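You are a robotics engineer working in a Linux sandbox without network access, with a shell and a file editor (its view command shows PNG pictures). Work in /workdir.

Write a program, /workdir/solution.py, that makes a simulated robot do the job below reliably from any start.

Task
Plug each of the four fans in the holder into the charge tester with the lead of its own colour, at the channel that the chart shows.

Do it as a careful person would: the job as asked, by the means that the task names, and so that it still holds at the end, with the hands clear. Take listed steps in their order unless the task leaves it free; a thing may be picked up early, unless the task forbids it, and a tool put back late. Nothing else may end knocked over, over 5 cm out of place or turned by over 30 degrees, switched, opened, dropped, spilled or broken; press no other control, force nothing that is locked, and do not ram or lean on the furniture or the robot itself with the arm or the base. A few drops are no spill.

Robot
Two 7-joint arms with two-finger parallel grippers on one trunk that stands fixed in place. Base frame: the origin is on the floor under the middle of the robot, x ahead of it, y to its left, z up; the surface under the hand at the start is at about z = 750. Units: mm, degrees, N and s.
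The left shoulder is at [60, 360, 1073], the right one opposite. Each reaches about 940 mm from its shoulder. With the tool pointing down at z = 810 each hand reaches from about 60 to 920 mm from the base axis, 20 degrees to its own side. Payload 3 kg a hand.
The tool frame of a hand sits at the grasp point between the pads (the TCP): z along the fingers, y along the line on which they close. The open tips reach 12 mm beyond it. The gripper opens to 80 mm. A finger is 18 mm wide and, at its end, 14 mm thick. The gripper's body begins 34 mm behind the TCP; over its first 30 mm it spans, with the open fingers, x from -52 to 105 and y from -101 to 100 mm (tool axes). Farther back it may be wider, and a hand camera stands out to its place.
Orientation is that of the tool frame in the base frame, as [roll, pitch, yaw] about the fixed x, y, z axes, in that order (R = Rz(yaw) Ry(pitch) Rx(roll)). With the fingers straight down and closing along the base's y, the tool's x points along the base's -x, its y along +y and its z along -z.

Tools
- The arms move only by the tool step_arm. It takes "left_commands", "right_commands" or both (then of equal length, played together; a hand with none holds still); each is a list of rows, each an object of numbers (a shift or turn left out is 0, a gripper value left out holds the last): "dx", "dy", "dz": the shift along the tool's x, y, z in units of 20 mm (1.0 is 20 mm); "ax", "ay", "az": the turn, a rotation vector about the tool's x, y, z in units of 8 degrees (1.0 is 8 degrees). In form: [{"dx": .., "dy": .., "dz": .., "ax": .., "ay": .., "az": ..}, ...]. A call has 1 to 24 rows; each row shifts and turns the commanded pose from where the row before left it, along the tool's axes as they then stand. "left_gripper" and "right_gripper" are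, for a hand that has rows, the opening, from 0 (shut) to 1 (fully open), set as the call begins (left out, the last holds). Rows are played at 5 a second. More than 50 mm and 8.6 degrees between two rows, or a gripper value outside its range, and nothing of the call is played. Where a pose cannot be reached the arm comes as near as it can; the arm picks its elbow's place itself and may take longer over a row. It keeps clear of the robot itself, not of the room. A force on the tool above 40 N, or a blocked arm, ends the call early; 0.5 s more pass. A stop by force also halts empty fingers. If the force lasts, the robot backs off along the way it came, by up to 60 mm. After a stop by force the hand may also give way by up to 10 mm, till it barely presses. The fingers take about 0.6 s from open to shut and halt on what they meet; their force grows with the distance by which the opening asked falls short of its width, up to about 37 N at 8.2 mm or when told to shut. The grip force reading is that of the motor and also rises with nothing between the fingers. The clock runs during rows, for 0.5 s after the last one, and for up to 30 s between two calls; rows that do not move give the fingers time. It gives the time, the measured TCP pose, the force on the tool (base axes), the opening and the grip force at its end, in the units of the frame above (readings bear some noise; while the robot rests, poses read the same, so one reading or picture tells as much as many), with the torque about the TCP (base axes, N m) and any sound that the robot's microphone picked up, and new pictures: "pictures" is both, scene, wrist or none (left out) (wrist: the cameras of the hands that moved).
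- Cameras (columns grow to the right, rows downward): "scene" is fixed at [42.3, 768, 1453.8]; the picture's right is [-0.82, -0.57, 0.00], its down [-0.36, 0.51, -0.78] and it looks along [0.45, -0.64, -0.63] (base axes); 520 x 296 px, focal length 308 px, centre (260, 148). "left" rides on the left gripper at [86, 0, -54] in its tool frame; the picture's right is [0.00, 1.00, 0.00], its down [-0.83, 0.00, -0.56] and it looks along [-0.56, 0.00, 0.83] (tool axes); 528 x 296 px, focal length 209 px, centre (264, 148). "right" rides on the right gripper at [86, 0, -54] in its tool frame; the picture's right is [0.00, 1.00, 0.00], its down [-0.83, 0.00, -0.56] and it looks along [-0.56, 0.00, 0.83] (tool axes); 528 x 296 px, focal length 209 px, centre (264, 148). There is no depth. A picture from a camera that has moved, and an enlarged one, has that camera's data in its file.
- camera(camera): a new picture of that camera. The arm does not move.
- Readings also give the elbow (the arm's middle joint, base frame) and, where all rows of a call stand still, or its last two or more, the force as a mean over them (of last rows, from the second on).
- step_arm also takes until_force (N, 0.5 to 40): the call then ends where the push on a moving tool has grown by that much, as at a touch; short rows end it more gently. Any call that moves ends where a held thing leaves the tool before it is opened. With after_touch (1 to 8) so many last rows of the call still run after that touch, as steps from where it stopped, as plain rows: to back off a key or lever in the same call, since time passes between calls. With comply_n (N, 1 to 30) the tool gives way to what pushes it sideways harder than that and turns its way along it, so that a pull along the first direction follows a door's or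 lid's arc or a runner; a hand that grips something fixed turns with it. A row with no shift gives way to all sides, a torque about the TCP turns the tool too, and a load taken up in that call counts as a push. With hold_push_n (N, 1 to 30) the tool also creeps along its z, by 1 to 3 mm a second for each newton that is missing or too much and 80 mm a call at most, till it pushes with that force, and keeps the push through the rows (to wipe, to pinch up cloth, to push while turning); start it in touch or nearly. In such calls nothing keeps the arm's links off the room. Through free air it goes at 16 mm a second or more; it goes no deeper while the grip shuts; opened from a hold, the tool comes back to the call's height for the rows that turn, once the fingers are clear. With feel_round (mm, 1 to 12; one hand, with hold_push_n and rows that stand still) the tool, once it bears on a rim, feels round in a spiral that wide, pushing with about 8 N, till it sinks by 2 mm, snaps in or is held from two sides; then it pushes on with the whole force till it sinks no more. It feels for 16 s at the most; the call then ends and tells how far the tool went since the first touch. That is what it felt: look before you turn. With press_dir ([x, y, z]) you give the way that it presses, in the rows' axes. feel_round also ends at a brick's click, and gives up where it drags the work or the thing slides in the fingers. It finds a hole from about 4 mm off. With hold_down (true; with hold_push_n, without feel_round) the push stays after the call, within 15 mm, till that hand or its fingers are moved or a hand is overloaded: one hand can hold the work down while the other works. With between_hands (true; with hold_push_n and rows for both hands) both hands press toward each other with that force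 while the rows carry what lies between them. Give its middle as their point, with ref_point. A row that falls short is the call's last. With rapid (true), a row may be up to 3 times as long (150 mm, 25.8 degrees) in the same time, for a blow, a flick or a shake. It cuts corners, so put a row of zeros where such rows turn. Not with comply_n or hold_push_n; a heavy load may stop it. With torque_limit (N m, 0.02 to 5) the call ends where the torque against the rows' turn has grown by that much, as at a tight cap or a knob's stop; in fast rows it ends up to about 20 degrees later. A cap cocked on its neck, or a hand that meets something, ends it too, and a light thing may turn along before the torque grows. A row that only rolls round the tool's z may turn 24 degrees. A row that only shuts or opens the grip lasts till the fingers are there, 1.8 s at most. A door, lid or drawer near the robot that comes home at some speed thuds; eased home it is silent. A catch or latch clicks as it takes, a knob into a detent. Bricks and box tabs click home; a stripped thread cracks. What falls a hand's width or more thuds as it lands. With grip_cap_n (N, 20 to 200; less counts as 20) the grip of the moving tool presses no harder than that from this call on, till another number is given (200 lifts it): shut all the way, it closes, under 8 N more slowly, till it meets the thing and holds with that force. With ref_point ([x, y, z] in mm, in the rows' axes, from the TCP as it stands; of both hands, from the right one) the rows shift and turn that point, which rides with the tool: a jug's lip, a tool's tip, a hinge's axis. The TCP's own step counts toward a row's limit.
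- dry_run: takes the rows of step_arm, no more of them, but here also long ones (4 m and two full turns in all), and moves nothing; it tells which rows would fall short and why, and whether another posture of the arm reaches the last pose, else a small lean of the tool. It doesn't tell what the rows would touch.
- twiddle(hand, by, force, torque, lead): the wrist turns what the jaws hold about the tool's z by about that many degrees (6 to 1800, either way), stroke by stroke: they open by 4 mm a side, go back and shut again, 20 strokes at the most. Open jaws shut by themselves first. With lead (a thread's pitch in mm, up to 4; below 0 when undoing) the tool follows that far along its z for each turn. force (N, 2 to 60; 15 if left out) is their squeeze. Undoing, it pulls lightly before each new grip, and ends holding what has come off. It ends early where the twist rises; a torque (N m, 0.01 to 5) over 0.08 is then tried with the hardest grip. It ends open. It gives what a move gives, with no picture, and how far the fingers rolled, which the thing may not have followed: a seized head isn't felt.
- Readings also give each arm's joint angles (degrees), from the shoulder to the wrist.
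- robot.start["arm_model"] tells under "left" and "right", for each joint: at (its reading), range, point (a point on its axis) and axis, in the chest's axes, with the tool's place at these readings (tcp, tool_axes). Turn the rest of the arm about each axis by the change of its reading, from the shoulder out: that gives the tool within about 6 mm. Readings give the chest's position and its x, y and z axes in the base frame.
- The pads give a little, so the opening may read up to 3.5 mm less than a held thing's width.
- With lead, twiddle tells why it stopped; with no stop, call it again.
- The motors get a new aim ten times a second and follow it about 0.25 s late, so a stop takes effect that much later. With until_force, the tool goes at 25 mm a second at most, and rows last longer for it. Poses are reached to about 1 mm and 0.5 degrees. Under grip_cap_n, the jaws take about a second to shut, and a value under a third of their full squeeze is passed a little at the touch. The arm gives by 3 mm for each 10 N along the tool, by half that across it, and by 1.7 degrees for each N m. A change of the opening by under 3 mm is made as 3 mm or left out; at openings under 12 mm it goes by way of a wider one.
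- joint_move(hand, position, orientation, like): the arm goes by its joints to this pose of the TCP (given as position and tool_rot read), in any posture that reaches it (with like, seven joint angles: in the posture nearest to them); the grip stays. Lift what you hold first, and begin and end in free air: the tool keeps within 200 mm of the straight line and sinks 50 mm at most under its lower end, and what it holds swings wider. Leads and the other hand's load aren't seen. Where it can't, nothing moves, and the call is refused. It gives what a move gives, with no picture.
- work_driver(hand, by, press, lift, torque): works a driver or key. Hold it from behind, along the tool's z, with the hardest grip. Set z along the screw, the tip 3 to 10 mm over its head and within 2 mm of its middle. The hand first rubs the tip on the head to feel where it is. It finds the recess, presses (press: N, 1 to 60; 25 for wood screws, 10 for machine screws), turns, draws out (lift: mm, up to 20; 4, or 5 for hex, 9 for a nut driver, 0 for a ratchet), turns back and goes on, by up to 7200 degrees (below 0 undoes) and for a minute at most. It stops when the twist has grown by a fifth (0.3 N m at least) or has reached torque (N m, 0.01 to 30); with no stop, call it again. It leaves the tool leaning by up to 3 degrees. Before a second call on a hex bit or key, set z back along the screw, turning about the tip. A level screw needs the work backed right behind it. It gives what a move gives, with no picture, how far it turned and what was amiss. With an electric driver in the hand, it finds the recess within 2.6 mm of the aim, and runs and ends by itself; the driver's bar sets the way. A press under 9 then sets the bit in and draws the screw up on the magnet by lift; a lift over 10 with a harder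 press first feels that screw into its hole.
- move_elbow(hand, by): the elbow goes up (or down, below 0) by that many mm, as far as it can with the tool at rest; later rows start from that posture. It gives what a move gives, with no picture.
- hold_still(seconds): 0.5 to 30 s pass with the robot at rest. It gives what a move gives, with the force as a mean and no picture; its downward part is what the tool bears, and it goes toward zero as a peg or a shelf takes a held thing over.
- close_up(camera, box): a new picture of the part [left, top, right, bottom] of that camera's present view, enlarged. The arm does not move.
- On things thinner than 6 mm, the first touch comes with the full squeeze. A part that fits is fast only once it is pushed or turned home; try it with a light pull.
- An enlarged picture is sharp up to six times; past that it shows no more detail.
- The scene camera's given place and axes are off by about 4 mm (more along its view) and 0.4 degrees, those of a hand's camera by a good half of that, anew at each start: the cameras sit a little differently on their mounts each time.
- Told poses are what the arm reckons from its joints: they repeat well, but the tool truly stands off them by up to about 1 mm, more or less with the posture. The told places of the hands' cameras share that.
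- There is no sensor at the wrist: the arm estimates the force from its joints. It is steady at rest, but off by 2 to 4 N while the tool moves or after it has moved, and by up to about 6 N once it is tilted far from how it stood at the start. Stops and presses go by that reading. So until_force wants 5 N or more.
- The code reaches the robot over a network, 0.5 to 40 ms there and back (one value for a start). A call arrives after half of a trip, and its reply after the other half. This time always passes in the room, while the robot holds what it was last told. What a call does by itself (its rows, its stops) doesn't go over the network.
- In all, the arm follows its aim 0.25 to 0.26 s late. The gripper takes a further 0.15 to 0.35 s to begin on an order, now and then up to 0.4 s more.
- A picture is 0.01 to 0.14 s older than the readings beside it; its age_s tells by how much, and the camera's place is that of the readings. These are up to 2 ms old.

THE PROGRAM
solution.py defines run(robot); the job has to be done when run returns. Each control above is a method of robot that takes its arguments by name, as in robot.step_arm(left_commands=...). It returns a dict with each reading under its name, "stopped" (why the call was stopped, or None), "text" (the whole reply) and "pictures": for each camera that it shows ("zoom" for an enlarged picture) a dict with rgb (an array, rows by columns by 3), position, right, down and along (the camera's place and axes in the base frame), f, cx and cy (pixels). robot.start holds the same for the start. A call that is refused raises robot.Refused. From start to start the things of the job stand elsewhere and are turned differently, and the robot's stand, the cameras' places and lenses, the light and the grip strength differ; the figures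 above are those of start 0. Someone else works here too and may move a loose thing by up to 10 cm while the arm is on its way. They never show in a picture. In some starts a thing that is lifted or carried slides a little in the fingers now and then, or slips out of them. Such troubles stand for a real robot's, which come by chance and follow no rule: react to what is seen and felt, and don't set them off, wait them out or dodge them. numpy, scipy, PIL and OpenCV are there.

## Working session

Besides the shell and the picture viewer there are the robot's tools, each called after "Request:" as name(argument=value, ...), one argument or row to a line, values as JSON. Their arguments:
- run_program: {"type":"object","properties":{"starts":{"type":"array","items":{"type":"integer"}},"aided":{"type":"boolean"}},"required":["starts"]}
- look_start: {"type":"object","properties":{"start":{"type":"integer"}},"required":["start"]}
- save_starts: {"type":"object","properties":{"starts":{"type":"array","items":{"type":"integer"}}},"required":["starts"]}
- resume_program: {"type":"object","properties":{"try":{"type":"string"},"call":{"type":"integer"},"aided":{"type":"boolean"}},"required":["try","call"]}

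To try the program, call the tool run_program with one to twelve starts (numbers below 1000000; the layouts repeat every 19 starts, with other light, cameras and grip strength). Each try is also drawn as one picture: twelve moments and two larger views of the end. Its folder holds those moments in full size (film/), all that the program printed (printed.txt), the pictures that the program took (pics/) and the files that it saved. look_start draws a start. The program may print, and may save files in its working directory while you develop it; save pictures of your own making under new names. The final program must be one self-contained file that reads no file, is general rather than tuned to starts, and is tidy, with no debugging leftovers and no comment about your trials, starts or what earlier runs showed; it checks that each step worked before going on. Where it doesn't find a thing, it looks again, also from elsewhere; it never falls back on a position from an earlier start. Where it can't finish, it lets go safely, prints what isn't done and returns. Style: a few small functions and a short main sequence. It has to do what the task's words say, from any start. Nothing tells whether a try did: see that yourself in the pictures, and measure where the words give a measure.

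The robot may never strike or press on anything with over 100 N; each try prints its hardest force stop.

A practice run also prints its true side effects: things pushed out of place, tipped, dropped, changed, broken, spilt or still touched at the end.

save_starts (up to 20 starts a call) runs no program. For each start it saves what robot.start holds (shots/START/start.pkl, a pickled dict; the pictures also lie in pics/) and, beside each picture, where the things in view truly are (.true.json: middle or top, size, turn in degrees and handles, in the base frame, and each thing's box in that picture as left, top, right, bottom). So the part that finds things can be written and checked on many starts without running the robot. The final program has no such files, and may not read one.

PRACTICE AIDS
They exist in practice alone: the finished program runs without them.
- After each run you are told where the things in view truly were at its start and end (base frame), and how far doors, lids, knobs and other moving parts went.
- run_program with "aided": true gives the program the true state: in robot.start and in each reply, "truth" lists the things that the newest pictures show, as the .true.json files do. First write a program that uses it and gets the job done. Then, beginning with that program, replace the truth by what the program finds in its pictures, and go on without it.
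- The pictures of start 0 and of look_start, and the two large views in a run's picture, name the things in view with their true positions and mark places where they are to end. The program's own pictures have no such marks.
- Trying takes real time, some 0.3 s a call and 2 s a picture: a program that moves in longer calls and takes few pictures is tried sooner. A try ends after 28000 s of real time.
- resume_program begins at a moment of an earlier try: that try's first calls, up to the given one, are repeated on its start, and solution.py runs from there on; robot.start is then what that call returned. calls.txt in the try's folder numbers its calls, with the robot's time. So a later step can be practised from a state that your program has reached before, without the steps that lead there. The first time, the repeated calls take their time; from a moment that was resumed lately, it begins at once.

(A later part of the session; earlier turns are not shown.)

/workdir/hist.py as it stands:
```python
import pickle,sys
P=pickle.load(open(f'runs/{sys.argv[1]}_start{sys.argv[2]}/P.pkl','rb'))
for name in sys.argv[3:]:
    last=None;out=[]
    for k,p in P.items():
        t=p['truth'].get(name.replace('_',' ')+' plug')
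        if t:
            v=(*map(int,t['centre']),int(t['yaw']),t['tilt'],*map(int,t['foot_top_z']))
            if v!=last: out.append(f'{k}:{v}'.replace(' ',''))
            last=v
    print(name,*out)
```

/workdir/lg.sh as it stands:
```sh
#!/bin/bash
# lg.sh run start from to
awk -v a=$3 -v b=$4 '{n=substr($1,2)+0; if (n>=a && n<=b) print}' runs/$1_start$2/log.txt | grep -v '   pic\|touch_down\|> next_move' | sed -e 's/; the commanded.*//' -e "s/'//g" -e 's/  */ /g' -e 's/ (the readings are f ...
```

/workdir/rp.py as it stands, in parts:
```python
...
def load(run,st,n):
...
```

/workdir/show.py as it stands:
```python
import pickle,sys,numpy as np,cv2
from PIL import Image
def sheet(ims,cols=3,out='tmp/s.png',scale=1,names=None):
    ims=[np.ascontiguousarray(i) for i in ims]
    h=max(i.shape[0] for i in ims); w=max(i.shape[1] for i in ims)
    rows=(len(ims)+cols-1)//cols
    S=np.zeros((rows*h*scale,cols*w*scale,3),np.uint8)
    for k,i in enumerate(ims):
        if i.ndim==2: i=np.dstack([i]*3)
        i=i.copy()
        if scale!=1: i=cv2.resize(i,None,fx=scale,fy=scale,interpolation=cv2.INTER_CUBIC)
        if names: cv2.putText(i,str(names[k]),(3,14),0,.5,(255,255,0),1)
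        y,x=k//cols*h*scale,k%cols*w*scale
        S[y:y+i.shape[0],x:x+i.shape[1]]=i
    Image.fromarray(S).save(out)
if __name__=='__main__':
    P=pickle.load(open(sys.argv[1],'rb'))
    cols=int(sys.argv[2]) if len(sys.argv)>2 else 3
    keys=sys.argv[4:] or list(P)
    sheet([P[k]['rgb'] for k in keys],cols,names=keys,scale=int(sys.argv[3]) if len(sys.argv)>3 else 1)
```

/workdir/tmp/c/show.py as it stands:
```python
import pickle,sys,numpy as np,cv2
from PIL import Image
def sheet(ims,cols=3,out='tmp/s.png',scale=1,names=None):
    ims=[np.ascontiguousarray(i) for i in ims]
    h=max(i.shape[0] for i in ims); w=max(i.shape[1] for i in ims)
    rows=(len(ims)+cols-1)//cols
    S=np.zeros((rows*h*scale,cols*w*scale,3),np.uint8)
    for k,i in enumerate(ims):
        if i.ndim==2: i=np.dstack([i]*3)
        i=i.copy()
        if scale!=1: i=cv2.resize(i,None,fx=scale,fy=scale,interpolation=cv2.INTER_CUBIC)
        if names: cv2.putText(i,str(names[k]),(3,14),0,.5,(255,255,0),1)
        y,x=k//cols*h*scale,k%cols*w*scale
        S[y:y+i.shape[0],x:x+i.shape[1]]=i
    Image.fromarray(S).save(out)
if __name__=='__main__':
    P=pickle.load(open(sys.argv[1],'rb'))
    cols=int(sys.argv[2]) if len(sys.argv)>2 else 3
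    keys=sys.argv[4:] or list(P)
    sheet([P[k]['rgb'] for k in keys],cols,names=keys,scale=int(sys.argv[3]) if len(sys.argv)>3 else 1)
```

```bash
cd /workdir && python3 sm.py 025
```

```text
025_start0 |48 sbl(374,372,90)S0 !40N@58 OK |77 spu(460,370,86)P15 >(358,466) |103 spu(360,465,98)S0 OK |131 swh(406,308,98)P-15 >(374,386) |155 spi(394,491,90)S0 OKf |185 swh(338,375,105)S25 OKf |219 wpu(439,-50,-90)P-15 MISS |234 wpu(439,-50,-90)P15 >(342,-55) |263 wpu(341,-51,-109)S6 OKf |296 wpi(392,-4,-94)S6 >(350,-135) |325 wwh(466,-65,-71)P25 >(318,-47) |355 wwh(314,-42,-124)F-6 OKf |386 wbl(384,-149,-90)S6 OK |414 wpi(349,-129,-94)S6 OKf ph ph ph ph ph ph ph ph |end 776s cpu 29
025_start10 |46 sbl(444,310,90)P15 >(367,278) |73 sbl(368,286,128)S0 OKf |104 spi(320,265,90)S25 OKf |132 spu(442,251,68)P15 >(351,238) |154 spu(351,243,112)S0 OKf |182 swh(482,311,52)P15 >(375,310) |205 swh(376,323,109)S0 OKf |239 wpu(445,-262,-90)P15 >(367,-268) |267 wpu(370,-266,-90)S6 OKf |300 wwh(423,-184,-94)P-15 >(367,-164) |326 wwh(365,-164,-90)S6 OKf |356 wbl(482,-198,-75)P-45 MISS |365 wbl(482,-198,-75)P-35 fit0.63 MISS |382 wpi(332,-234,-94)S6 OKf ph ph ph ph ph ph ph WRONG:wbl ph ph ph ph ph ph ph ph ph ph ph ph ph ph |end 1059s cpu 44
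025_start4 |58 sbl(264,303,90)F-25 OKf |94 spu(444,380,98)P15 >(374,386) |124 spu(376,388,101)S0 OK |160 swh(398,302,64)P-15 >(374,386) |191 spi(284,378,90)P-25 !40N@197 >(398,330) |216 spi(402,330,67)S0 OK |241 swh(370,388,94)S0 OKf |274 wpu(440,-98,-82)P-15 MISS |289 wpu(440,-98,-82)P15 >(351,-96) |317 wpu(342,-98,-113)S6 >(335,-152) TOPPLE |350 wpu(325,-146,-109)S6 >(335,-192) TOPPLE |383 wpu(353,-186,-82)S6 OKf |415 wwh(471,-66,-75)P25 >(351,-56) |443 wwh(351,-52,-105)S6 OKf |475 wbl(292,-204,-86)S15 OK |503 wpi(260,-116,-101)S6 OKf ph ph ph ph ph ph ph ph |end 882s cpu 35
025_start7 |51 sbl(368,425,86)S0 OKf |87 spu(457,389,86)P15 >(375,387) |119 spu(375,388,105)S0 OK |151 swh(396,326,53)S0 >(375,387) |183 spi(275,316,98)S25 MISS |196 spi(275,316,94)S25 MISS |211 spi(275,316,98)P-25 !40N@217 >(391,331) |236 swh(375,386,90)S0 OKf |264 spi(395,321,83)P-15 >(375,323) |286 spi(374,326,90)S0 !40N@296 OKf NF:wbl |317 wpu(428,-78,-56)P15 >(336,-96) NF:wbl |344 wpu(336,-94,-98)S6 fit0.56 MISS |365 wpu(336,-94,-98)S15 fit0.65 OKff |402 wwh(442,-49,-75)P15 >(312,-40) |429 wwh(312,-40,-113)S6 OKf NF:wbl |455 wpi(362,-124,-82)S6 OK |482 wbl(374,-89,-82)S6 OK ph ph ph ph ph ph ph ph |end 882s cpu 35
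```

```bash
cd /workdir && f(){ ./lg.sh "$@" | sed 's/q \[[^]]*\]//' | cut -c1-170; }; f 025 10 349 374; echo; f 025 0 219 229; echo; f 025 7 183 191; python3 hist.py 025 10 wide_black; grep "find wide black" runs/025_start10/log.txt | tail -9 | cut -c1-120
```

```text
[349 t=561] . s r 6 [ 483.8 -123.2 849.7] [-180. 5. 180.] w 24.2 F [-0.4 -1.5 -0.6]  
[349 t=561] < insert True
[350 t=562] . j r 0 [ 429.4 -200.1 1002.1] [180. -28. 180.] w 24.2 F [-1.8 -2.3 -0.2]  {hand: right, position: [429.07032177521285, -200.14333616179073, 1001.5], orientat
[351 t=564] . s r 3 [ 428.9 -199.9 1001.4] [180. -28. 180.] w 0.0 F [-1.4 -1.4 -0.4]  {right_gripper: 0.0} 
[353 t=564] find wide black at [ 482.1 -198.1 754. ] h -75 err [0.5 0.1] 0.0 z [750.0, 759.0] tilt 90
[353 t=564] find wide pink at [ 332.1 -234.1 754. ] h -90 err [-0.3 -1.2] 3.0 z [750.0, 759.0] tilt 90
[356 t=564] < next_move (wide black, Grasp(pinch=True, turn=270, tilt=-45), True)
[356 t=564] > pick (right, wide black, P([ 482.1 -198.1 754. ] -75), Grasp(pinch=True, turn=270, tilt=-45)) 
[357 t=570] . s r 20 [ 463.9 -204.7 859.4] [179. -42. -23.] w 48.7 F [ 1.6 -0.5 0. ]  {right_gripper: 0.6125} 
[358 t=571] . s r 7 [ 468.9 -205.7 845.1] [180. -43. -7.] w 48.7 F [ 0.5 -0.5 0.2]  {right_gripper: 0.6125} 
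[358 t=571] < pick None
[359 t=574] . j r 0 [ 429. -200.1 1001.5] [-180. -28. -180.] w 48.7 F [-1.6 -1.7 1.2]  {hand: right, position: [429.07032177521285, -200.14333616179073, 1001.5], orientat
[360 t=576] . s r 3 [ 429.3 -200. 1001.6] [-180. -28. -180.] w 0.0 F [-1.4 -1.7 0.4]  {right_gripper: 0.0} 
[362 t=576] find wide black at [ 482.1 -198.1 754. ] h -75 err [0.5 0.1] 0.0 z [750.0, 759.0] tilt 90
[362 t=576] find wide pink at [ 332.1 -234.1 754. ] h -90 err [-0.3 -1.2] 3.0 z [750.0, 759.0] tilt 90
[365 t=576] < next_move (wide black, Grasp(pinch=True, turn=262, tilt=-35), True)
[365 t=576] > pick (right, wide black, P([ 482.1 -198.1 754. ] -75), Grasp(pinch=True, turn=262, tilt=-35)) 
[366 t=582] . s r 20 [ 468.4 -203.2 854.1] [180. -34. -24.] w 48.7 F [-0.1 0.2 -0.4]  {right_gripper: 0.6125} 
[367 t=585] . s r 6 [ 476.6 -203.9 824.6] [180. -35. 7.] w 48.7 F [ 0.6 -1.5 1.3]  {right_gripper: 0.6125} 
[368 t=585] fit 0.63 at [ 481.1 -188.1 754.5] h -83 err [-9.4 1.7] -8.0 z [750.0, 759.0] tilt 90
[369 t=587] . s r 4 [ 474.4 -192.2 800.6] [180. -35. -1.] w 48.7 F [ 0.9 -1.7 -0.1]  
[370 t=589] . s r 8 [ 473.7 -192.1 774.2] [180. -35. -1.] w 48.7 F [1.1 0. 0.7]  {until_force: 10} 
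[371 t=590] . s r 3 [ 474.2 -193.2 775.2] [-180. -35. -1.] w 48.7 F [0.6 0.1 0.6]  
[372 t=593] . s r 18 [ 474.6 -192.8 768.5] [-180. -35. -1.] w 48.7 F [ 0.9 -2. 1.7]  {until_force: 5} SR 13: F changed by as much as was asked
[373 t=594] . s r 3 [ 474.4 -192.7 768.8] [-180. -35. -1.] w 48.7 F [ 1. -1.7 0.5]  
[374 t=597] . s r 7 [ 474. -192.5 769.6] [-180. -35. -1.] w 0.0 F [-0.3 -0.8 3.3]  {right_gripper: 0.0} 

[219 t=316] < next_move (wide purple, Grasp(pinch=True, turn=90, tilt=-15), True)
[219 t=316] > pick (right, wide purple, P([439.4 -50.4 754. ] -90), Grasp(pinch=True, turn=90, tilt=-15)) 
[220 t=320] . s r 7 [440.7 -55.3 823.8] [180. -15. 180.] w 49.1 F [0.7 1. 1.7]  {right_gripper: 0.6125} 
[221 t=320] fit 0.95 at [440.4 -51.4 754.5] h -94 err [-0. -0.9] -1.0 z [750.0, 759.0] tilt 90
[222 t=321] . s r 3 [441.5 -56.2 799.2] [-180. -15. 176.] w 49.1 F [ 0.8 0.1 -1.2]  
[223 t=323] . s r 8 [440.5 -55.7 783. ] [-180. -15. 176.] w 49.1 F [-2.2 0. 1.1]  {until_force: 10} SR 6: F changed by as much as was asked
[223 t=323] < pick None
[224 t=324] . s r 4 [441.6 -55.9 850. ] [180. -15. 176.] w 49.1 F [ 0.6 0.6 -0.8]  
[225 t=326] . j r 0 [ 428.4 -99.5 1000.8] [180. -28. 180.] w 49.1 F [ 0.2 0. -1.3]  {hand: right, position: [428.35855810668363, -99.6917836789062, 1001.5], orientation: 
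[226 t=327] . s r 3 [ 428.2 -99.7 1001.9] [180. -28. 180.] w 0.0 F [-0.4 0.2 -1.9]  {right_gripper: 0.0} 
[228 t=327] find wide purple at [439.4 -50.4 754. ] h -90 err [-1. -1.9] 3.0 z [750.0, 759.0] tilt 90
[228 t=327] find wide white at [469.4 -71.4 754. ] h -79 err [-0.5 -1.7] 0.0 z [750.0, 759.0] tilt 90
[228 t=327] find wide black at [ 384.4 -149.4 754. ] h -90 err [-1.1 -0.3] -3.0 z [750.0, 759.0] tilt 90
[228 t=327] find wide pink at [392.4 -4.4 754. ] h -94 err [-0.9 -2. ] 0.0 z [750.0, 759.0] tilt 90

[183 t=239] < next_move (small pink, Grasp(pinch=False, turn=0, tilt=25), False)
[183 t=239] > pick (left, small pink, P([274.9 315.7 754. ] 98), Grasp(pinch=False, turn=0, tilt=25)) 
[184 t=244] . s l 16 [314.9 312.2 870.2] [ 180. 12. -106.] w 20.0 F [0.9 0.4 1.5]  {left_gripper: 0.24375} 
[184 t=244] < pick None
[185 t=247] . j l 0 [ 429. 327.1 1001.8] [-180. -28. -180.] w 20.0 F [-0.1 -1. 0.6]  {hand: left, position: [428.9203809292532, 326.75291709643477, 1001.5], orientation: 
[186 t=248] . s l 3 [ 428.6 326.3 1001.7] [ 180. -28. -180.] w 0.0 F [-0.1 -0.3 1.2]  {left_gripper: 0.0} 
[187 t=249] . s l 3 [ 428.9 326.8 1001.2] [180. -28. 180.] w 0.0 F [0.7 0.6 2.4]  
[189 t=249] find small pink at [274.9 315.7 754. ] h 94 err [-0.1 0.4] -2.0 z [750.0, 757.0] tilt 90
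[189 t=249] find small white at [374.9 386.7 754. ] h 90 err [-0.1 0.1] -1.0 z [750.0, 758.0] tilt 90
[190 t=249] dry left hand would fall short: row 3, 4, 5, 6, 7, 8, 9, 10 (row 3: joint 4 at its end (1 is at the shoulder); short by 52.0 mm and 21.0 degrees; another post
[191 t=249] dry left hand would fall short: row 3, 4, 5, 6, 7, 8, 9, 10 (row 3: the arm would meet the robots body; short by 60.0 mm and 27.0 degrees; another posture of 
wide_black 2l:(484,-207,754,-175,90,750,759) 89l:(483,-202,754,-169,90,750,759) 150l:(483,-203,754,-169,90,750,759) 202l:(483,-202,754,-169,90,750,759) 260r:(483,-203,754,-167,90,750,759) 295r:(483,-202,754,-167,90,750,759) 320r:(483,-202,754,-166,90,750,759) 352r:(483,-202,754,-165,90,750,759) 379r:(495,-201,754,-156,90,750,759) 397r:(496,-205,754,-151,90,750,759)
[421 t=666]   find wide black at [ 494.1 -201.1  754. ] h -60 err [0.2 0.2] 1.0 z [750.0, 759.0] tilt 90
[480 t=789]   find wide black at [ 495.1 -201.1  754. ] h -56 err [0.7 1.1] 5.0 z [750.0, 759.0] tilt 90
[484 t=792]   find wide black at [ 492.  -198.1  754. ] h -60 err [-3.4 -0.1] 1.0 z [750.0, 759.0] tilt 90
[489 t=797]   find wide black at [ 500.1 -214.1  754. ] h -90 err [14.5 -0.8] -29.0 z [750.0, 759.0] tilt 90
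[494 t=802]   find wide black at [ 495.1 -202.1  754. ] h -60 err [1.5 0.6] 1.0 z [750.0, 759.0] tilt 90
[554 t=927]   find wide black at [ 495.1 -202.1  754. ] h -60 err [1.5 0.6] 1.0 z [750.0, 759.0] tilt 90
[559 t=932]   find wide black at [ 492.  -199.1  754. ] h -56 err [-2.6 -0.6] 5.0 z [750.0, 759.0] tilt 90
[564 t=938]   find wide black at [ 500.1 -211.1  754. ] h -90 err [11.9  0.6] -29.0 z [750.0, 759.0] tilt 90
[568 t=941]   find wide black at [ 495.1 -202.1  754. ] h -60 err [1.5 0.6] 1.0 z [750.0, 759.0] tilt 90
```

```bash
cd /workdir && cat > pv.py <<'E'
# pv.py cols run:start:call ... first picture at or after each call
import pickle,sys
from show import sheet
ims=[];names=[];C={}
for a in sys.argv[2:]:
    r,st,n=a.split(':');P=C.setdefault((r,st),None) or pickle.load(open(f'runs/{r}_start{st}/P.pkl','rb'));C[r,st]=P
    k=next(k for k in P if int(k[:-1])>=int(n));ims.append(P[k]['rgb'][::-1,::-1]);names.append(f'{st}:{k}')
sheet(ims,int(sys.argv[1]),names=names)
E
python3 pv.py 3 025:10:230 025:10:365 025:10:500 025:0:219 025:4:274 025:7:183 025:7:311 025:7:344 025:4:350
```

```text
(no output)
```

View /workdir/tmp/s.png

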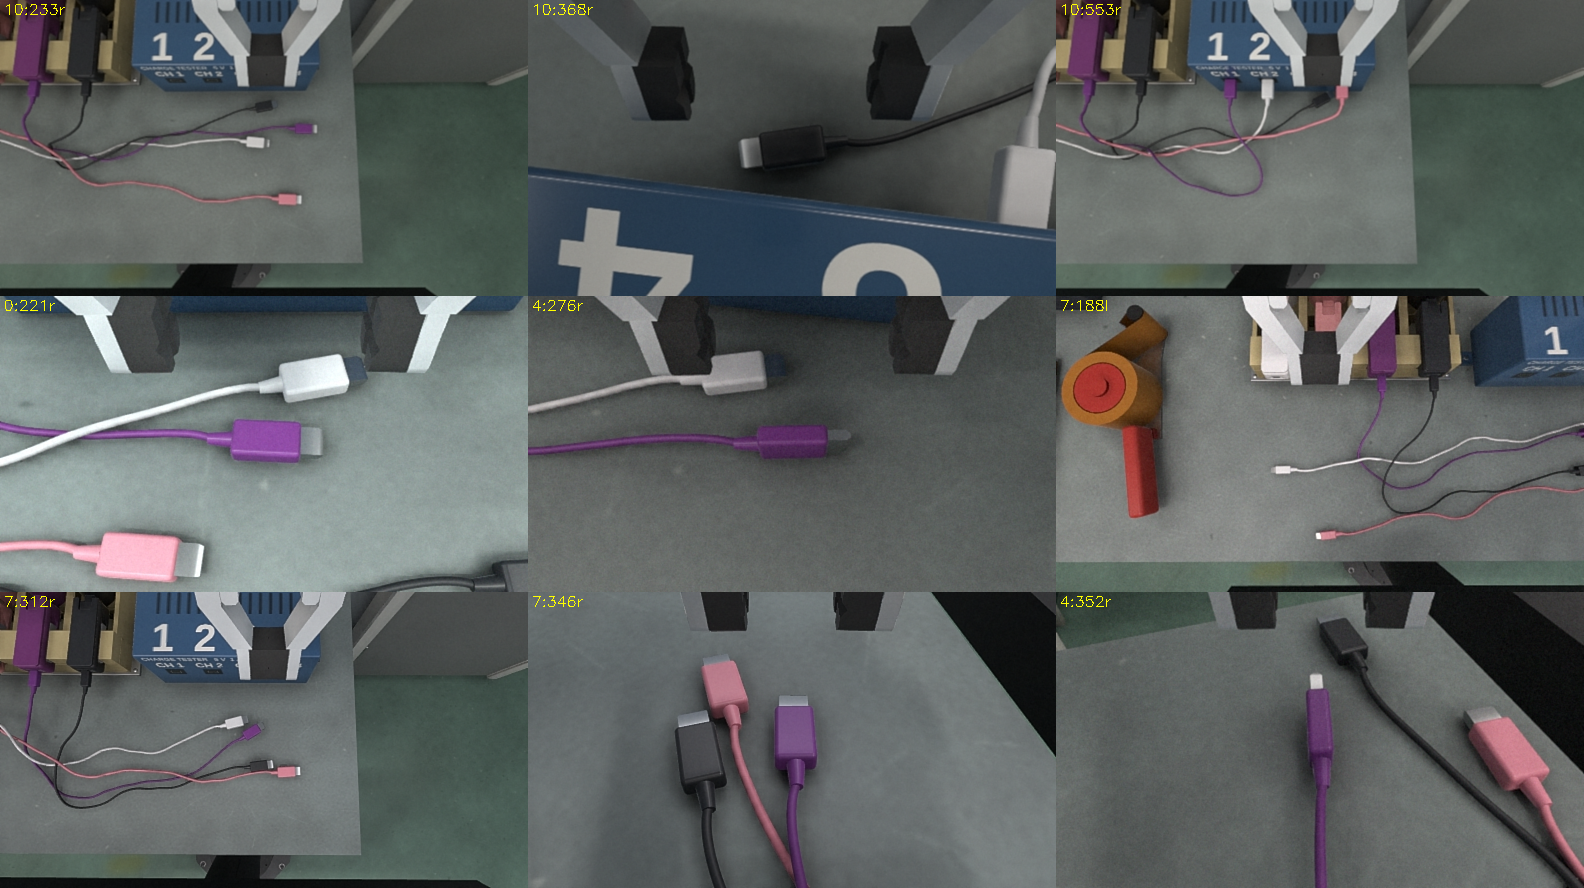

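```bash
cd /workdir && wc -l main.py && sed -n 1,420p main.py
```

```text
1004 main.py
"""Plug each fan into the charge tester with the lead of its own colour, at the charted channel.

The left hand puts the small plugs into the fans, the right hand the wide plugs into the tester.
A plug is taken from the table by its sides and felt into its socket. One that the hand can't take
that way is first pinched by its ends and laid on a free spot.

Units are mm and degrees. A pose is [x, y, z, yaw, tilt]: at yaw 0 the fingers close along y with
the camera behind them, and a positive tilt points them away from the camera.
"""
from dataclasses import dataclass, field, replace
from functools import lru_cache
from itertools import permutations, product

import cv2
import numpy as np
from scipy.spatial.transform import Rotation

TABLE = 750.0
SOCKET_HEIGHT = 46.5
LEAD_SPAN = 480.0
HOVER = 60.0
RIM = 24
UP = np.array([0, 0, 1.0, 0, 0])

# Brightness, redness and blueness of each colour, as log ratios to the bare table.
TONES = {'white': (0.28, 0.05, 0.02), 'pink': (0.16, 0.47, 0.11),
         'purple': (-0.11, 0.66, 0.73), 'black': (-0.42, 0.05, 0.04)}
DIGITS = {1: '...##. .####. ...##. ...##. ...##. ...##. ...##.',
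          2: '.####. ##..## ....## ...##. .##... ##.... ######',
          3: '.####. ##..## ....## ..###. ....## ##..## .####.',
          4: '..###. .####. .#.##. ##.##. ###### ...##. ...##.'}


@dataclass(frozen=True)
class Kind:
    """The measures of one kind of plug and of the station with the four sockets for it."""
    name: str
    length: float
    width: float
    height: float
    tip: tuple        # length and width of the metal tip
    tilt: float       # lean of the hand that keeps it off the station
    port: tuple       # half width and half height of the dark patch that marks a socket
    pitch: float      # from socket to socket
    blocks: tuple     # the station's parts: how far behind the sockets they begin, half width, height

    def on_edge(self):
        return replace(self, width=self.height, height=self.width)


SMALL = Kind('small', 24, 11.5, 7.5, (6.5, 8.3), 0, (4.6, 1.6), 76, ((-3, 136, 63), (9, 168, 50)))
WIDE = Kind('wide', 28, 16, 9, (9, 12), 6, (13.5, 8.5), 54, ((-3, 122, 89),))


@dataclass
class Place:
    """A point with a heading: the middle of a plug's body, the mouth of a socket."""
    point: np.ndarray
    heading: float

    def at(self, ahead=0.0, left=0.0, up=0.0):
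        ahead, left, up = np.broadcast_arrays(ahead, left, up)
        return self.point + np.stack([ahead, left, up], -1) @ turned(self.heading).T

    def offsets(self, points):
        """How far ahead and to the left of this place some points are."""
        return np.moveaxis((points - self.point) @ turned(self.heading), -1, 0)[:2]


@dataclass(eq=False)
class End:
    """One end of a lead and the socket that it belongs in."""
    colour: str
    kind: Kind
    socket: Place
    far_socket: Place
    plugged: bool = False
    tries: int = 0    # to plug it in
    moves: int = 0    # to lay it elsewhere
    misses: list = field(default_factory=list)    # grasps that didn't get it
    decoys: list = field(default_factory=list)    # places where something else looked like it

    @property
    def inward(self):
        """The shift of a pose by 1 mm into the socket."""
        return np.r_[turned(self.socket.heading)[:, 0], 0, 0]

    def unwound(self, heading):
        """A heading of the plug, counted from the way that it points when the lead lies straight."""
        straight = bearing(self.socket.point - self.far_socket.point)
        return round(straight + wrapped(heading - straight))


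@dataclass
class Grasp:
    """A way to hold a plug: by its sides or pinched by its ends, the hand turned against it."""
    pinch: bool
    turn: float
    tilt: float


class Stuck(Exception):
    """The job can't go on."""


# ---------------------------------------------------------------- geometry

def turned(angle):
    """The rotation about the vertical."""
    cos, sin = np.cos(np.radians(angle)), np.sin(np.radians(angle))
    return np.array([[cos, -sin, 0], [sin, cos, 0], [0, 0, 1]])


def wrapped(angle):
    return (angle + 180) % 360 - 180


def bearing(way):
    return np.degrees(np.arctan2(way[1], way[0]))


def ramp(value, low, high):
    return np.clip((value - low) / (high - low), 0, 1)


def tool_axes(pose):
    cos, sin = np.cos(np.radians(pose[4])), np.sin(np.radians(pose[4]))
    return turned(pose[3]) @ np.array([[-cos, 0, sin], [0, 1, 0], [-sin, 0, -cos]])


def pose_at(place, ahead, up, tilt, left=0.0):
    """A pose near a place, facing the way it heads."""
    return np.r_[place.at(ahead, left, up), place.heading, tilt]


def grid(middle, half_x, half_y, step):
    """Level points round a middle; rows run along x and columns along y."""
    x, y = np.meshgrid(np.arange(-half_x, half_x + step / 2, step),
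                       np.arange(-half_y, half_y + step / 2, step), indexing='ij')
    return middle + np.stack([x, y, 0 * x], -1)


def distance_to_lines(point, start, ends):
    """How far a point is from the stretches between a start and each of some ends."""
    ways = ends - start
    share = np.clip(ways @ (point - start) / (np.square(ways).sum(-1) + 1), 0, 1)
    return np.linalg.norm(start + share[:, None] * ways - point, axis=-1)


def peak(score):
    return np.unravel_index(np.argmax(score), score.shape)


# ---------------------------------------------------------------- the hands

class Hand:
    """One arm with its gripper and camera."""

    def __init__(self, robot, side, sounds):
        self.robot, self.side, self.sounds = robot, side, sounds
        self.outward = 1 if side == 'left' else -1
        self.shoulder = np.array([60, 360 * self.outward, 1073.0])
        self.mount = np.array([85.6, 0, -53.7])
        self.pose = np.zeros(5)
        self.read(robot.start)

    def listen(self, reply):
        self.sounds.update(sound for sound in ('snap', 'pop') if sound in reply.get('text', '').partition('heard:')[2])
        return reply

    def read(self, reply):
        self.reply = self.listen(reply)
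        self.width = reply[self.side + '_grip_width']
        self.axes = Rotation.from_euler('xyz', reply[self.side + '_tool_rot'], degrees=True).as_matrix()
        yaw = np.degrees(np.arctan2(-self.axes[0, 1], self.axes[1, 1]))
        tilt = np.degrees(np.arctan2(-self.axes[2, 0], -self.axes[2, 2]))
        self.pose = np.r_[reply[self.side + '_position'], self.pose[3] + wrapped(yaw - self.pose[3]), tilt]

    def play(self, rows, opening=None, **options):
        """Plays rows; false if they were stopped."""
        if opening is not None:
            options[self.side + '_gripper'] = opening / 80
        for first in range(0, len(rows), 20):
            self.read(self.robot.step_arm(**{self.side + '_commands': rows[first:first + 20]}, **options))
            if self.reply['stopped']:
                return False
        return True

    def rows(self, poses):
        """The rows that lead from here through some poses."""
        rows, point, axes = [], self.pose[:3], self.axes
        for pose in poses:
            shift = axes.T @ (pose[:3] - point) / 20
            point, before, axes = pose[:3], axes, tool_axes(pose)
            turn = Rotation.from_matrix(before.T @ axes).as_rotvec(degrees=True) / 8
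            rows.append(dict(zip(('dx', 'dy', 'dz', 'ax', 'ay', 'az'), map(float, [*shift, *turn]))))
        return rows

    def move(self, goal, step=45.0, **options):
        """Goes straight to a pose and settles there; false if it didn't get there."""
        way = goal - self.pose
        count = int(max(np.linalg.norm(way[:3]) / step, np.linalg.norm(way[3:]) / 8)) + 1
        rows = self.rows(np.linspace(self.pose, goal, count + 1)[1:])
        return self.play(rows + [{}] * 2, **options) and np.abs(goal - self.pose).max() < 6

    def can_follow(self, poses):
        """Whether the arm, as it stands, can go straight from one pose to the next."""
        path = [pose for start, goal in zip([self.pose] + poses, poses) for pose in np.linspace(start, goal, 4)[1:]]
        return 'every row is in reach' in self.robot.dry_run(**{self.side + '_commands': self.rows(path)})['text']

    def align(self, goal, **options):
        """Goes to a pose and takes out what it was missed by."""
        return self.move(goal, **options) and (np.abs(goal - self.pose).max() < 0.4 or self.move(goal))

    def swing(self, goal, lean=1):
        """Takes the empty hand to a high pose in a fresh posture. With the elbow leaning in, the wrist has most play."""
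        if self.pose[2] < TABLE + 90:
            self.move(np.r_[self.pose[:2], TABLE + 100, self.pose[3:]])
        angles = Rotation.from_matrix(tool_axes(goal)).as_euler('xyz', degrees=True)
        posture = [-72 * lean, -30, 80 * lean, 130, 28 * lean, 87, 0]
        try:
            self.read(self.robot.joint_move(hand=self.side, position=goal[:3].tolist(), orientation=angles.tolist(),
                                            like=posture))
            self.pose[3] = wrapped(self.pose[3])
        except self.robot.Refused:
            self.move(goal)

    def grip(self, opening):
        self.play([{}] * 7, opening)
        return self.width

    def reaches(self, pose):
        """Whether the arm gets to a pose with ease, without folding up or stretching out."""
        axis = tool_axes(pose)[:, 2]
        way = pose[:3] - 207 * axis - self.shoulder
        return 222 < np.hypot(way @ axis, np.linalg.norm(np.cross(way, axis)) - 88) < 700

    def look(self, box=None):
        """A picture of the whole view or of a part of it, from the calibrated place of the camera."""
        if box is None:
            picture = self.listen(self.robot.camera(camera=self.side))['pictures'][self.side]
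        else:
            picture = self.listen(self.robot.close_up(camera=self.side, box=[int(v) for v in box]))['pictures']['zoom']
        return dict(picture, position=self.pose[:3] + self.axes @ self.mount, rgb=picture['rgb'].astype(np.float32))

    def look_at(self, point, zoom):
        x, y, z = self.axes.T @ (point - self.pose[:3]) - self.mount
        depth = 0.827 * z - 0.562 * x
        middle = np.array([264, 148]) + 209 * np.array([y, -0.827 * x - 0.562 * z]) / depth
        half = np.array([264, 148]) / zoom
        middle = np.clip(middle, half, np.array([528, 296]) - half)
        return self.look([*(middle - half), *(middle + half)])

    def calibrate(self):
        """Finds where the camera sits from where it sees the dark pads of the shut fingers."""
        self.grip(0)
        picture = self.look([198, 196, 330, 270])
        y, z = np.arange(-16, 16, 0.05), np.arange(6, -14, -0.05)
        face = np.stack(np.broadcast_arrays(9.0, y, z[:, None]), -1)
        grey = sample(picture, self.pose[:3] + face @ self.axes.T).mean(-1)
        across, middle = grey[:120].mean(0), len(y) // 2
        level = (across[middle] + np.percentile(across, 85)) / 2
        left, right = middle - np.argmax(across[middle::-1] > level), middle + np.argmax(across[middle:] > level)
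        step = np.argmax(grey[:, np.r_[left + 10:left + 20, right - 20:right - 10]].mean(1) > level)
        seen = np.array([9, (y[left] + y[right]) / 2, z[step]])
        mount = np.array([9, 0, -4.85]) - (seen - self.mount) * 16.6 / max(y[right] - y[left], 1)
        if np.linalg.norm(mount - self.mount) < 12:
            self.mount = mount

    def stow(self):
        """Takes the hand up and out of the other one's way."""
        self.swing(np.array([480, 480 * self.outward, 1100, 0, 0]), lean=0)


# ---------------------------------------------------------------- pictures

def project(picture, points):
    way = points - picture['position']
    scale = picture['f'] / np.maximum(way @ picture['along'], 1)
    return picture['cx'] + scale * (way @ picture['right']) - 0.5, picture['cy'] + scale * (way @ picture['down']) - 0.5


def sample(picture, points):
    """The colours in which a picture shows a two-dimensional array of points."""
    u, v = project(picture, points)
    return cv2.remap(picture['rgb'], u.astype(np.float32), v.astype(np.float32), cv2.INTER_LINEAR,
                     borderMode=cv2.BORDER_REPLICATE)


def shows(picture, points):
    u, v = project(picture, points)
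    rows, columns = picture['rgb'].shape[:2]
    return (u >= 0) & (u <= columns - 1) & (v >= 0) & (v <= rows - 1)


def middling(rgb):
    return np.median(rgb.reshape(-1, 3), 0)


def tone(rgb, reference):
    red, green, blue = np.moveaxis(np.log((rgb + 4) / (reference + 4)), -1, 0)
    return np.stack([(red + green + blue) / 6, red - green, blue - green], -1)


def strengths(tones):
    """For each colour, how strongly (about 1 in full) each of some tones is of that colour."""
    known = np.array(list(TONES.values()))
    sizes = np.linalg.norm(known, axis=1)
    parts = tones @ (known.T / sizes)
    kept = (parts >= parts.max(-1, keepdims=True)) & (parts > 0.8 * np.linalg.norm(tones, axis=-1, keepdims=True))
    return dict(zip(TONES, np.moveaxis(kept * parts / sizes, -1, 0).astype(np.float32)))


def name_colours(tones, colours):
    """The order of some colours that fits some tones best."""
    return min(permutations(colours), key=lambda order: np.square(tones - [TONES[c] for c in order]).sum())


def unclipped(rgb, table):
    """Gives overexposed pink its red back. White would be far brighter than the table in green, too."""
    green = rgb[..., 1] / (table[..., 1] + 1)
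    pink = (rgb[..., 0] > 250) & (rgb[..., 1] < 245) & (green < 1.33)
    return np.dstack([np.maximum(rgb[..., 0], pink * 1.55 * green * table[..., 0]), rgb[..., 1:]])


def table_tones(rgb, shown, blur):
    """The tones of a top view against the bare table nearby, which takes out light and shade."""
    def smooth(image):
        small = cv2.resize(image, None, fx=0.25, fy=0.25, interpolation=cv2.INTER_AREA)
        return cv2.resize(cv2.GaussianBlur(small, (0, 0), blur / 4), image.shape[1::-1])

    rows, columns = (slice(size // 4, 3 * size // 4) for size in shown.shape)
    table = middling(rgb[rows, columns])
    grey = shown & (np.linalg.norm(tone(rgb, table)[..., 1:], axis=-1) < 0.11)
    for limit in (0.4, 0.3, 0.15):
        bare = grey & (np.linalg.norm(tone(rgb, table) * (2, 3, 3), axis=-1) < limit)
        total = smooth(np.dstack([rgb * bare[..., None], bare]).astype(np.float32))
        table = (total[..., :3] + 0.01 * table) / (total[..., 3:] + 0.01)
    return tone(unclipped(rgb, table), table)


def opened(mask, rows, columns):
    return cv2.morphologyEx(mask.astype(np.uint8), cv2.MORPH_OPEN, np.ones((rows, columns), np.uint8))


def grown(mask, size):
    return cv2.dilate(mask.astype(np.uint8), np.ones((size, size), np.uint8)) > 0


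def blobs(mask):
    """The connected parts of a mask, the largest first."""
    _, labels, stats, _ = cv2.connectedComponentsWithStats(mask.astype(np.uint8))
    return [labels == 1 + i for i in np.argsort(-stats[1:, cv2.CC_STAT_AREA])[:12]]


class TopView:
    """A level patch of the scene as seen in pictures from one place; later pictures count first."""

    def __init__(self, pictures, middle, half_x, half_y, step):
        self.points, self.step, self.camera = grid(middle, half_x, half_y, step), step, pictures[0]['position']
        tones = np.zeros(self.points.shape)
        self.shown = np.zeros(self.points.shape[:2], bool)
        for picture in pictures:
            shown = shows(picture, self.points)
            if shown.any():
                tones[shown] = table_tones(sample(picture, self.points), shown, 14 / step)[shown]
                self.shown |= shown
        self.strengths = strengths(tones)
        sheen = cv2.getStructuringElement(cv2.MORPH_ELLIPSE, (round(5 / step) * 2 + 1,) * 2)
        self.strengths['black'] = (self.strengths['black'] + cv2.morphologyEx(self.strengths['black'], cv2.MORPH_CLOSE, sheen)) / 2
        self.shares = {colour: ramp(image, 0.33, 0.68) for colour, image in self.strengths.items()}
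        thick = np.ones((round(7 / step),) * 2, np.uint8)
        self.cables = {colour: cv2.morphologyEx(share, cv2.MORPH_TOPHAT, thick) for colour, share in self.shares.items()}
        self.covered = np.linalg.norm(tones, axis=-1) > 0.13

    def value(self, image, points):
        """What an image of this view holds at some points."""
        row, column = np.moveaxis((np.atleast_2d(points) - self.points[0, 0])[..., :2] / self.step, -1, 0)
        return cv2.remap(image.astype(np.float32), np.atleast_2d(column).astype(np.float32),
                         np.atleast_2d(row).astype(np.float32), cv2.INTER_LINEAR)

    def others(self, colour):
        """How surely a lead of another colour lies at each point."""
        return sum(share for name, share in self.shares.items() if name != colour)

    def cables_over(self, colour):
        """Where a thin cable of another colour may hide this one."""
        return sum(cable for name, cable in self.cables.items() if name != colour)


# ---------------------------------------------------------------- the stations and the chart

def spot_station(hand, kind):
    """Roughly the middle of the front of the blue tester, or of the fans, or None."""
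    points = grid(np.array([650, hand.pose[1], TABLE + kind.blocks[0][2]]), 330, 400, 2)
    picture = hand.look()
    tones = tone(sample(picture, points), middling(picture['rgb']))
    if kind is WIDE:
        masks = [(tones[..., 1] < -0.2) & (tones[..., 2] > 0.2)]
    else:
        masks = [(strengths(tones)[colour] > 0.45) & (tones[..., 1] < 0.85) for colour in ('pink', 'purple')]
    fronts = []
    for mask in masks:
        found = blobs(opened(mask & shows(picture, points), 12, 12))
        if not found:
            return None
        inside = points[found[0]]
        fronts.append(inside[inside[:, 0] < inside[:, 0].min() + 30].mean(0))
    return np.r_[np.mean(fronts, 0)[:2], TABLE + SOCKET_HEIGHT]


def socket_score(picture, points, heading, kind, gap):
    """How much darker the inside of a socket's outline would be than its outside, at each point."""
    def level(left, up):
        offsets = Place(np.zeros(3), heading).at(0, left, up)
        return np.mean([np.log(sample(picture, points + offset)[..., 2] + 4) for offset in offsets], 0)

    (width, height), along = kind.port, np.linspace(-0.8, 0.8, 5)
    steps = []
    for sign in (-1, 1):
```

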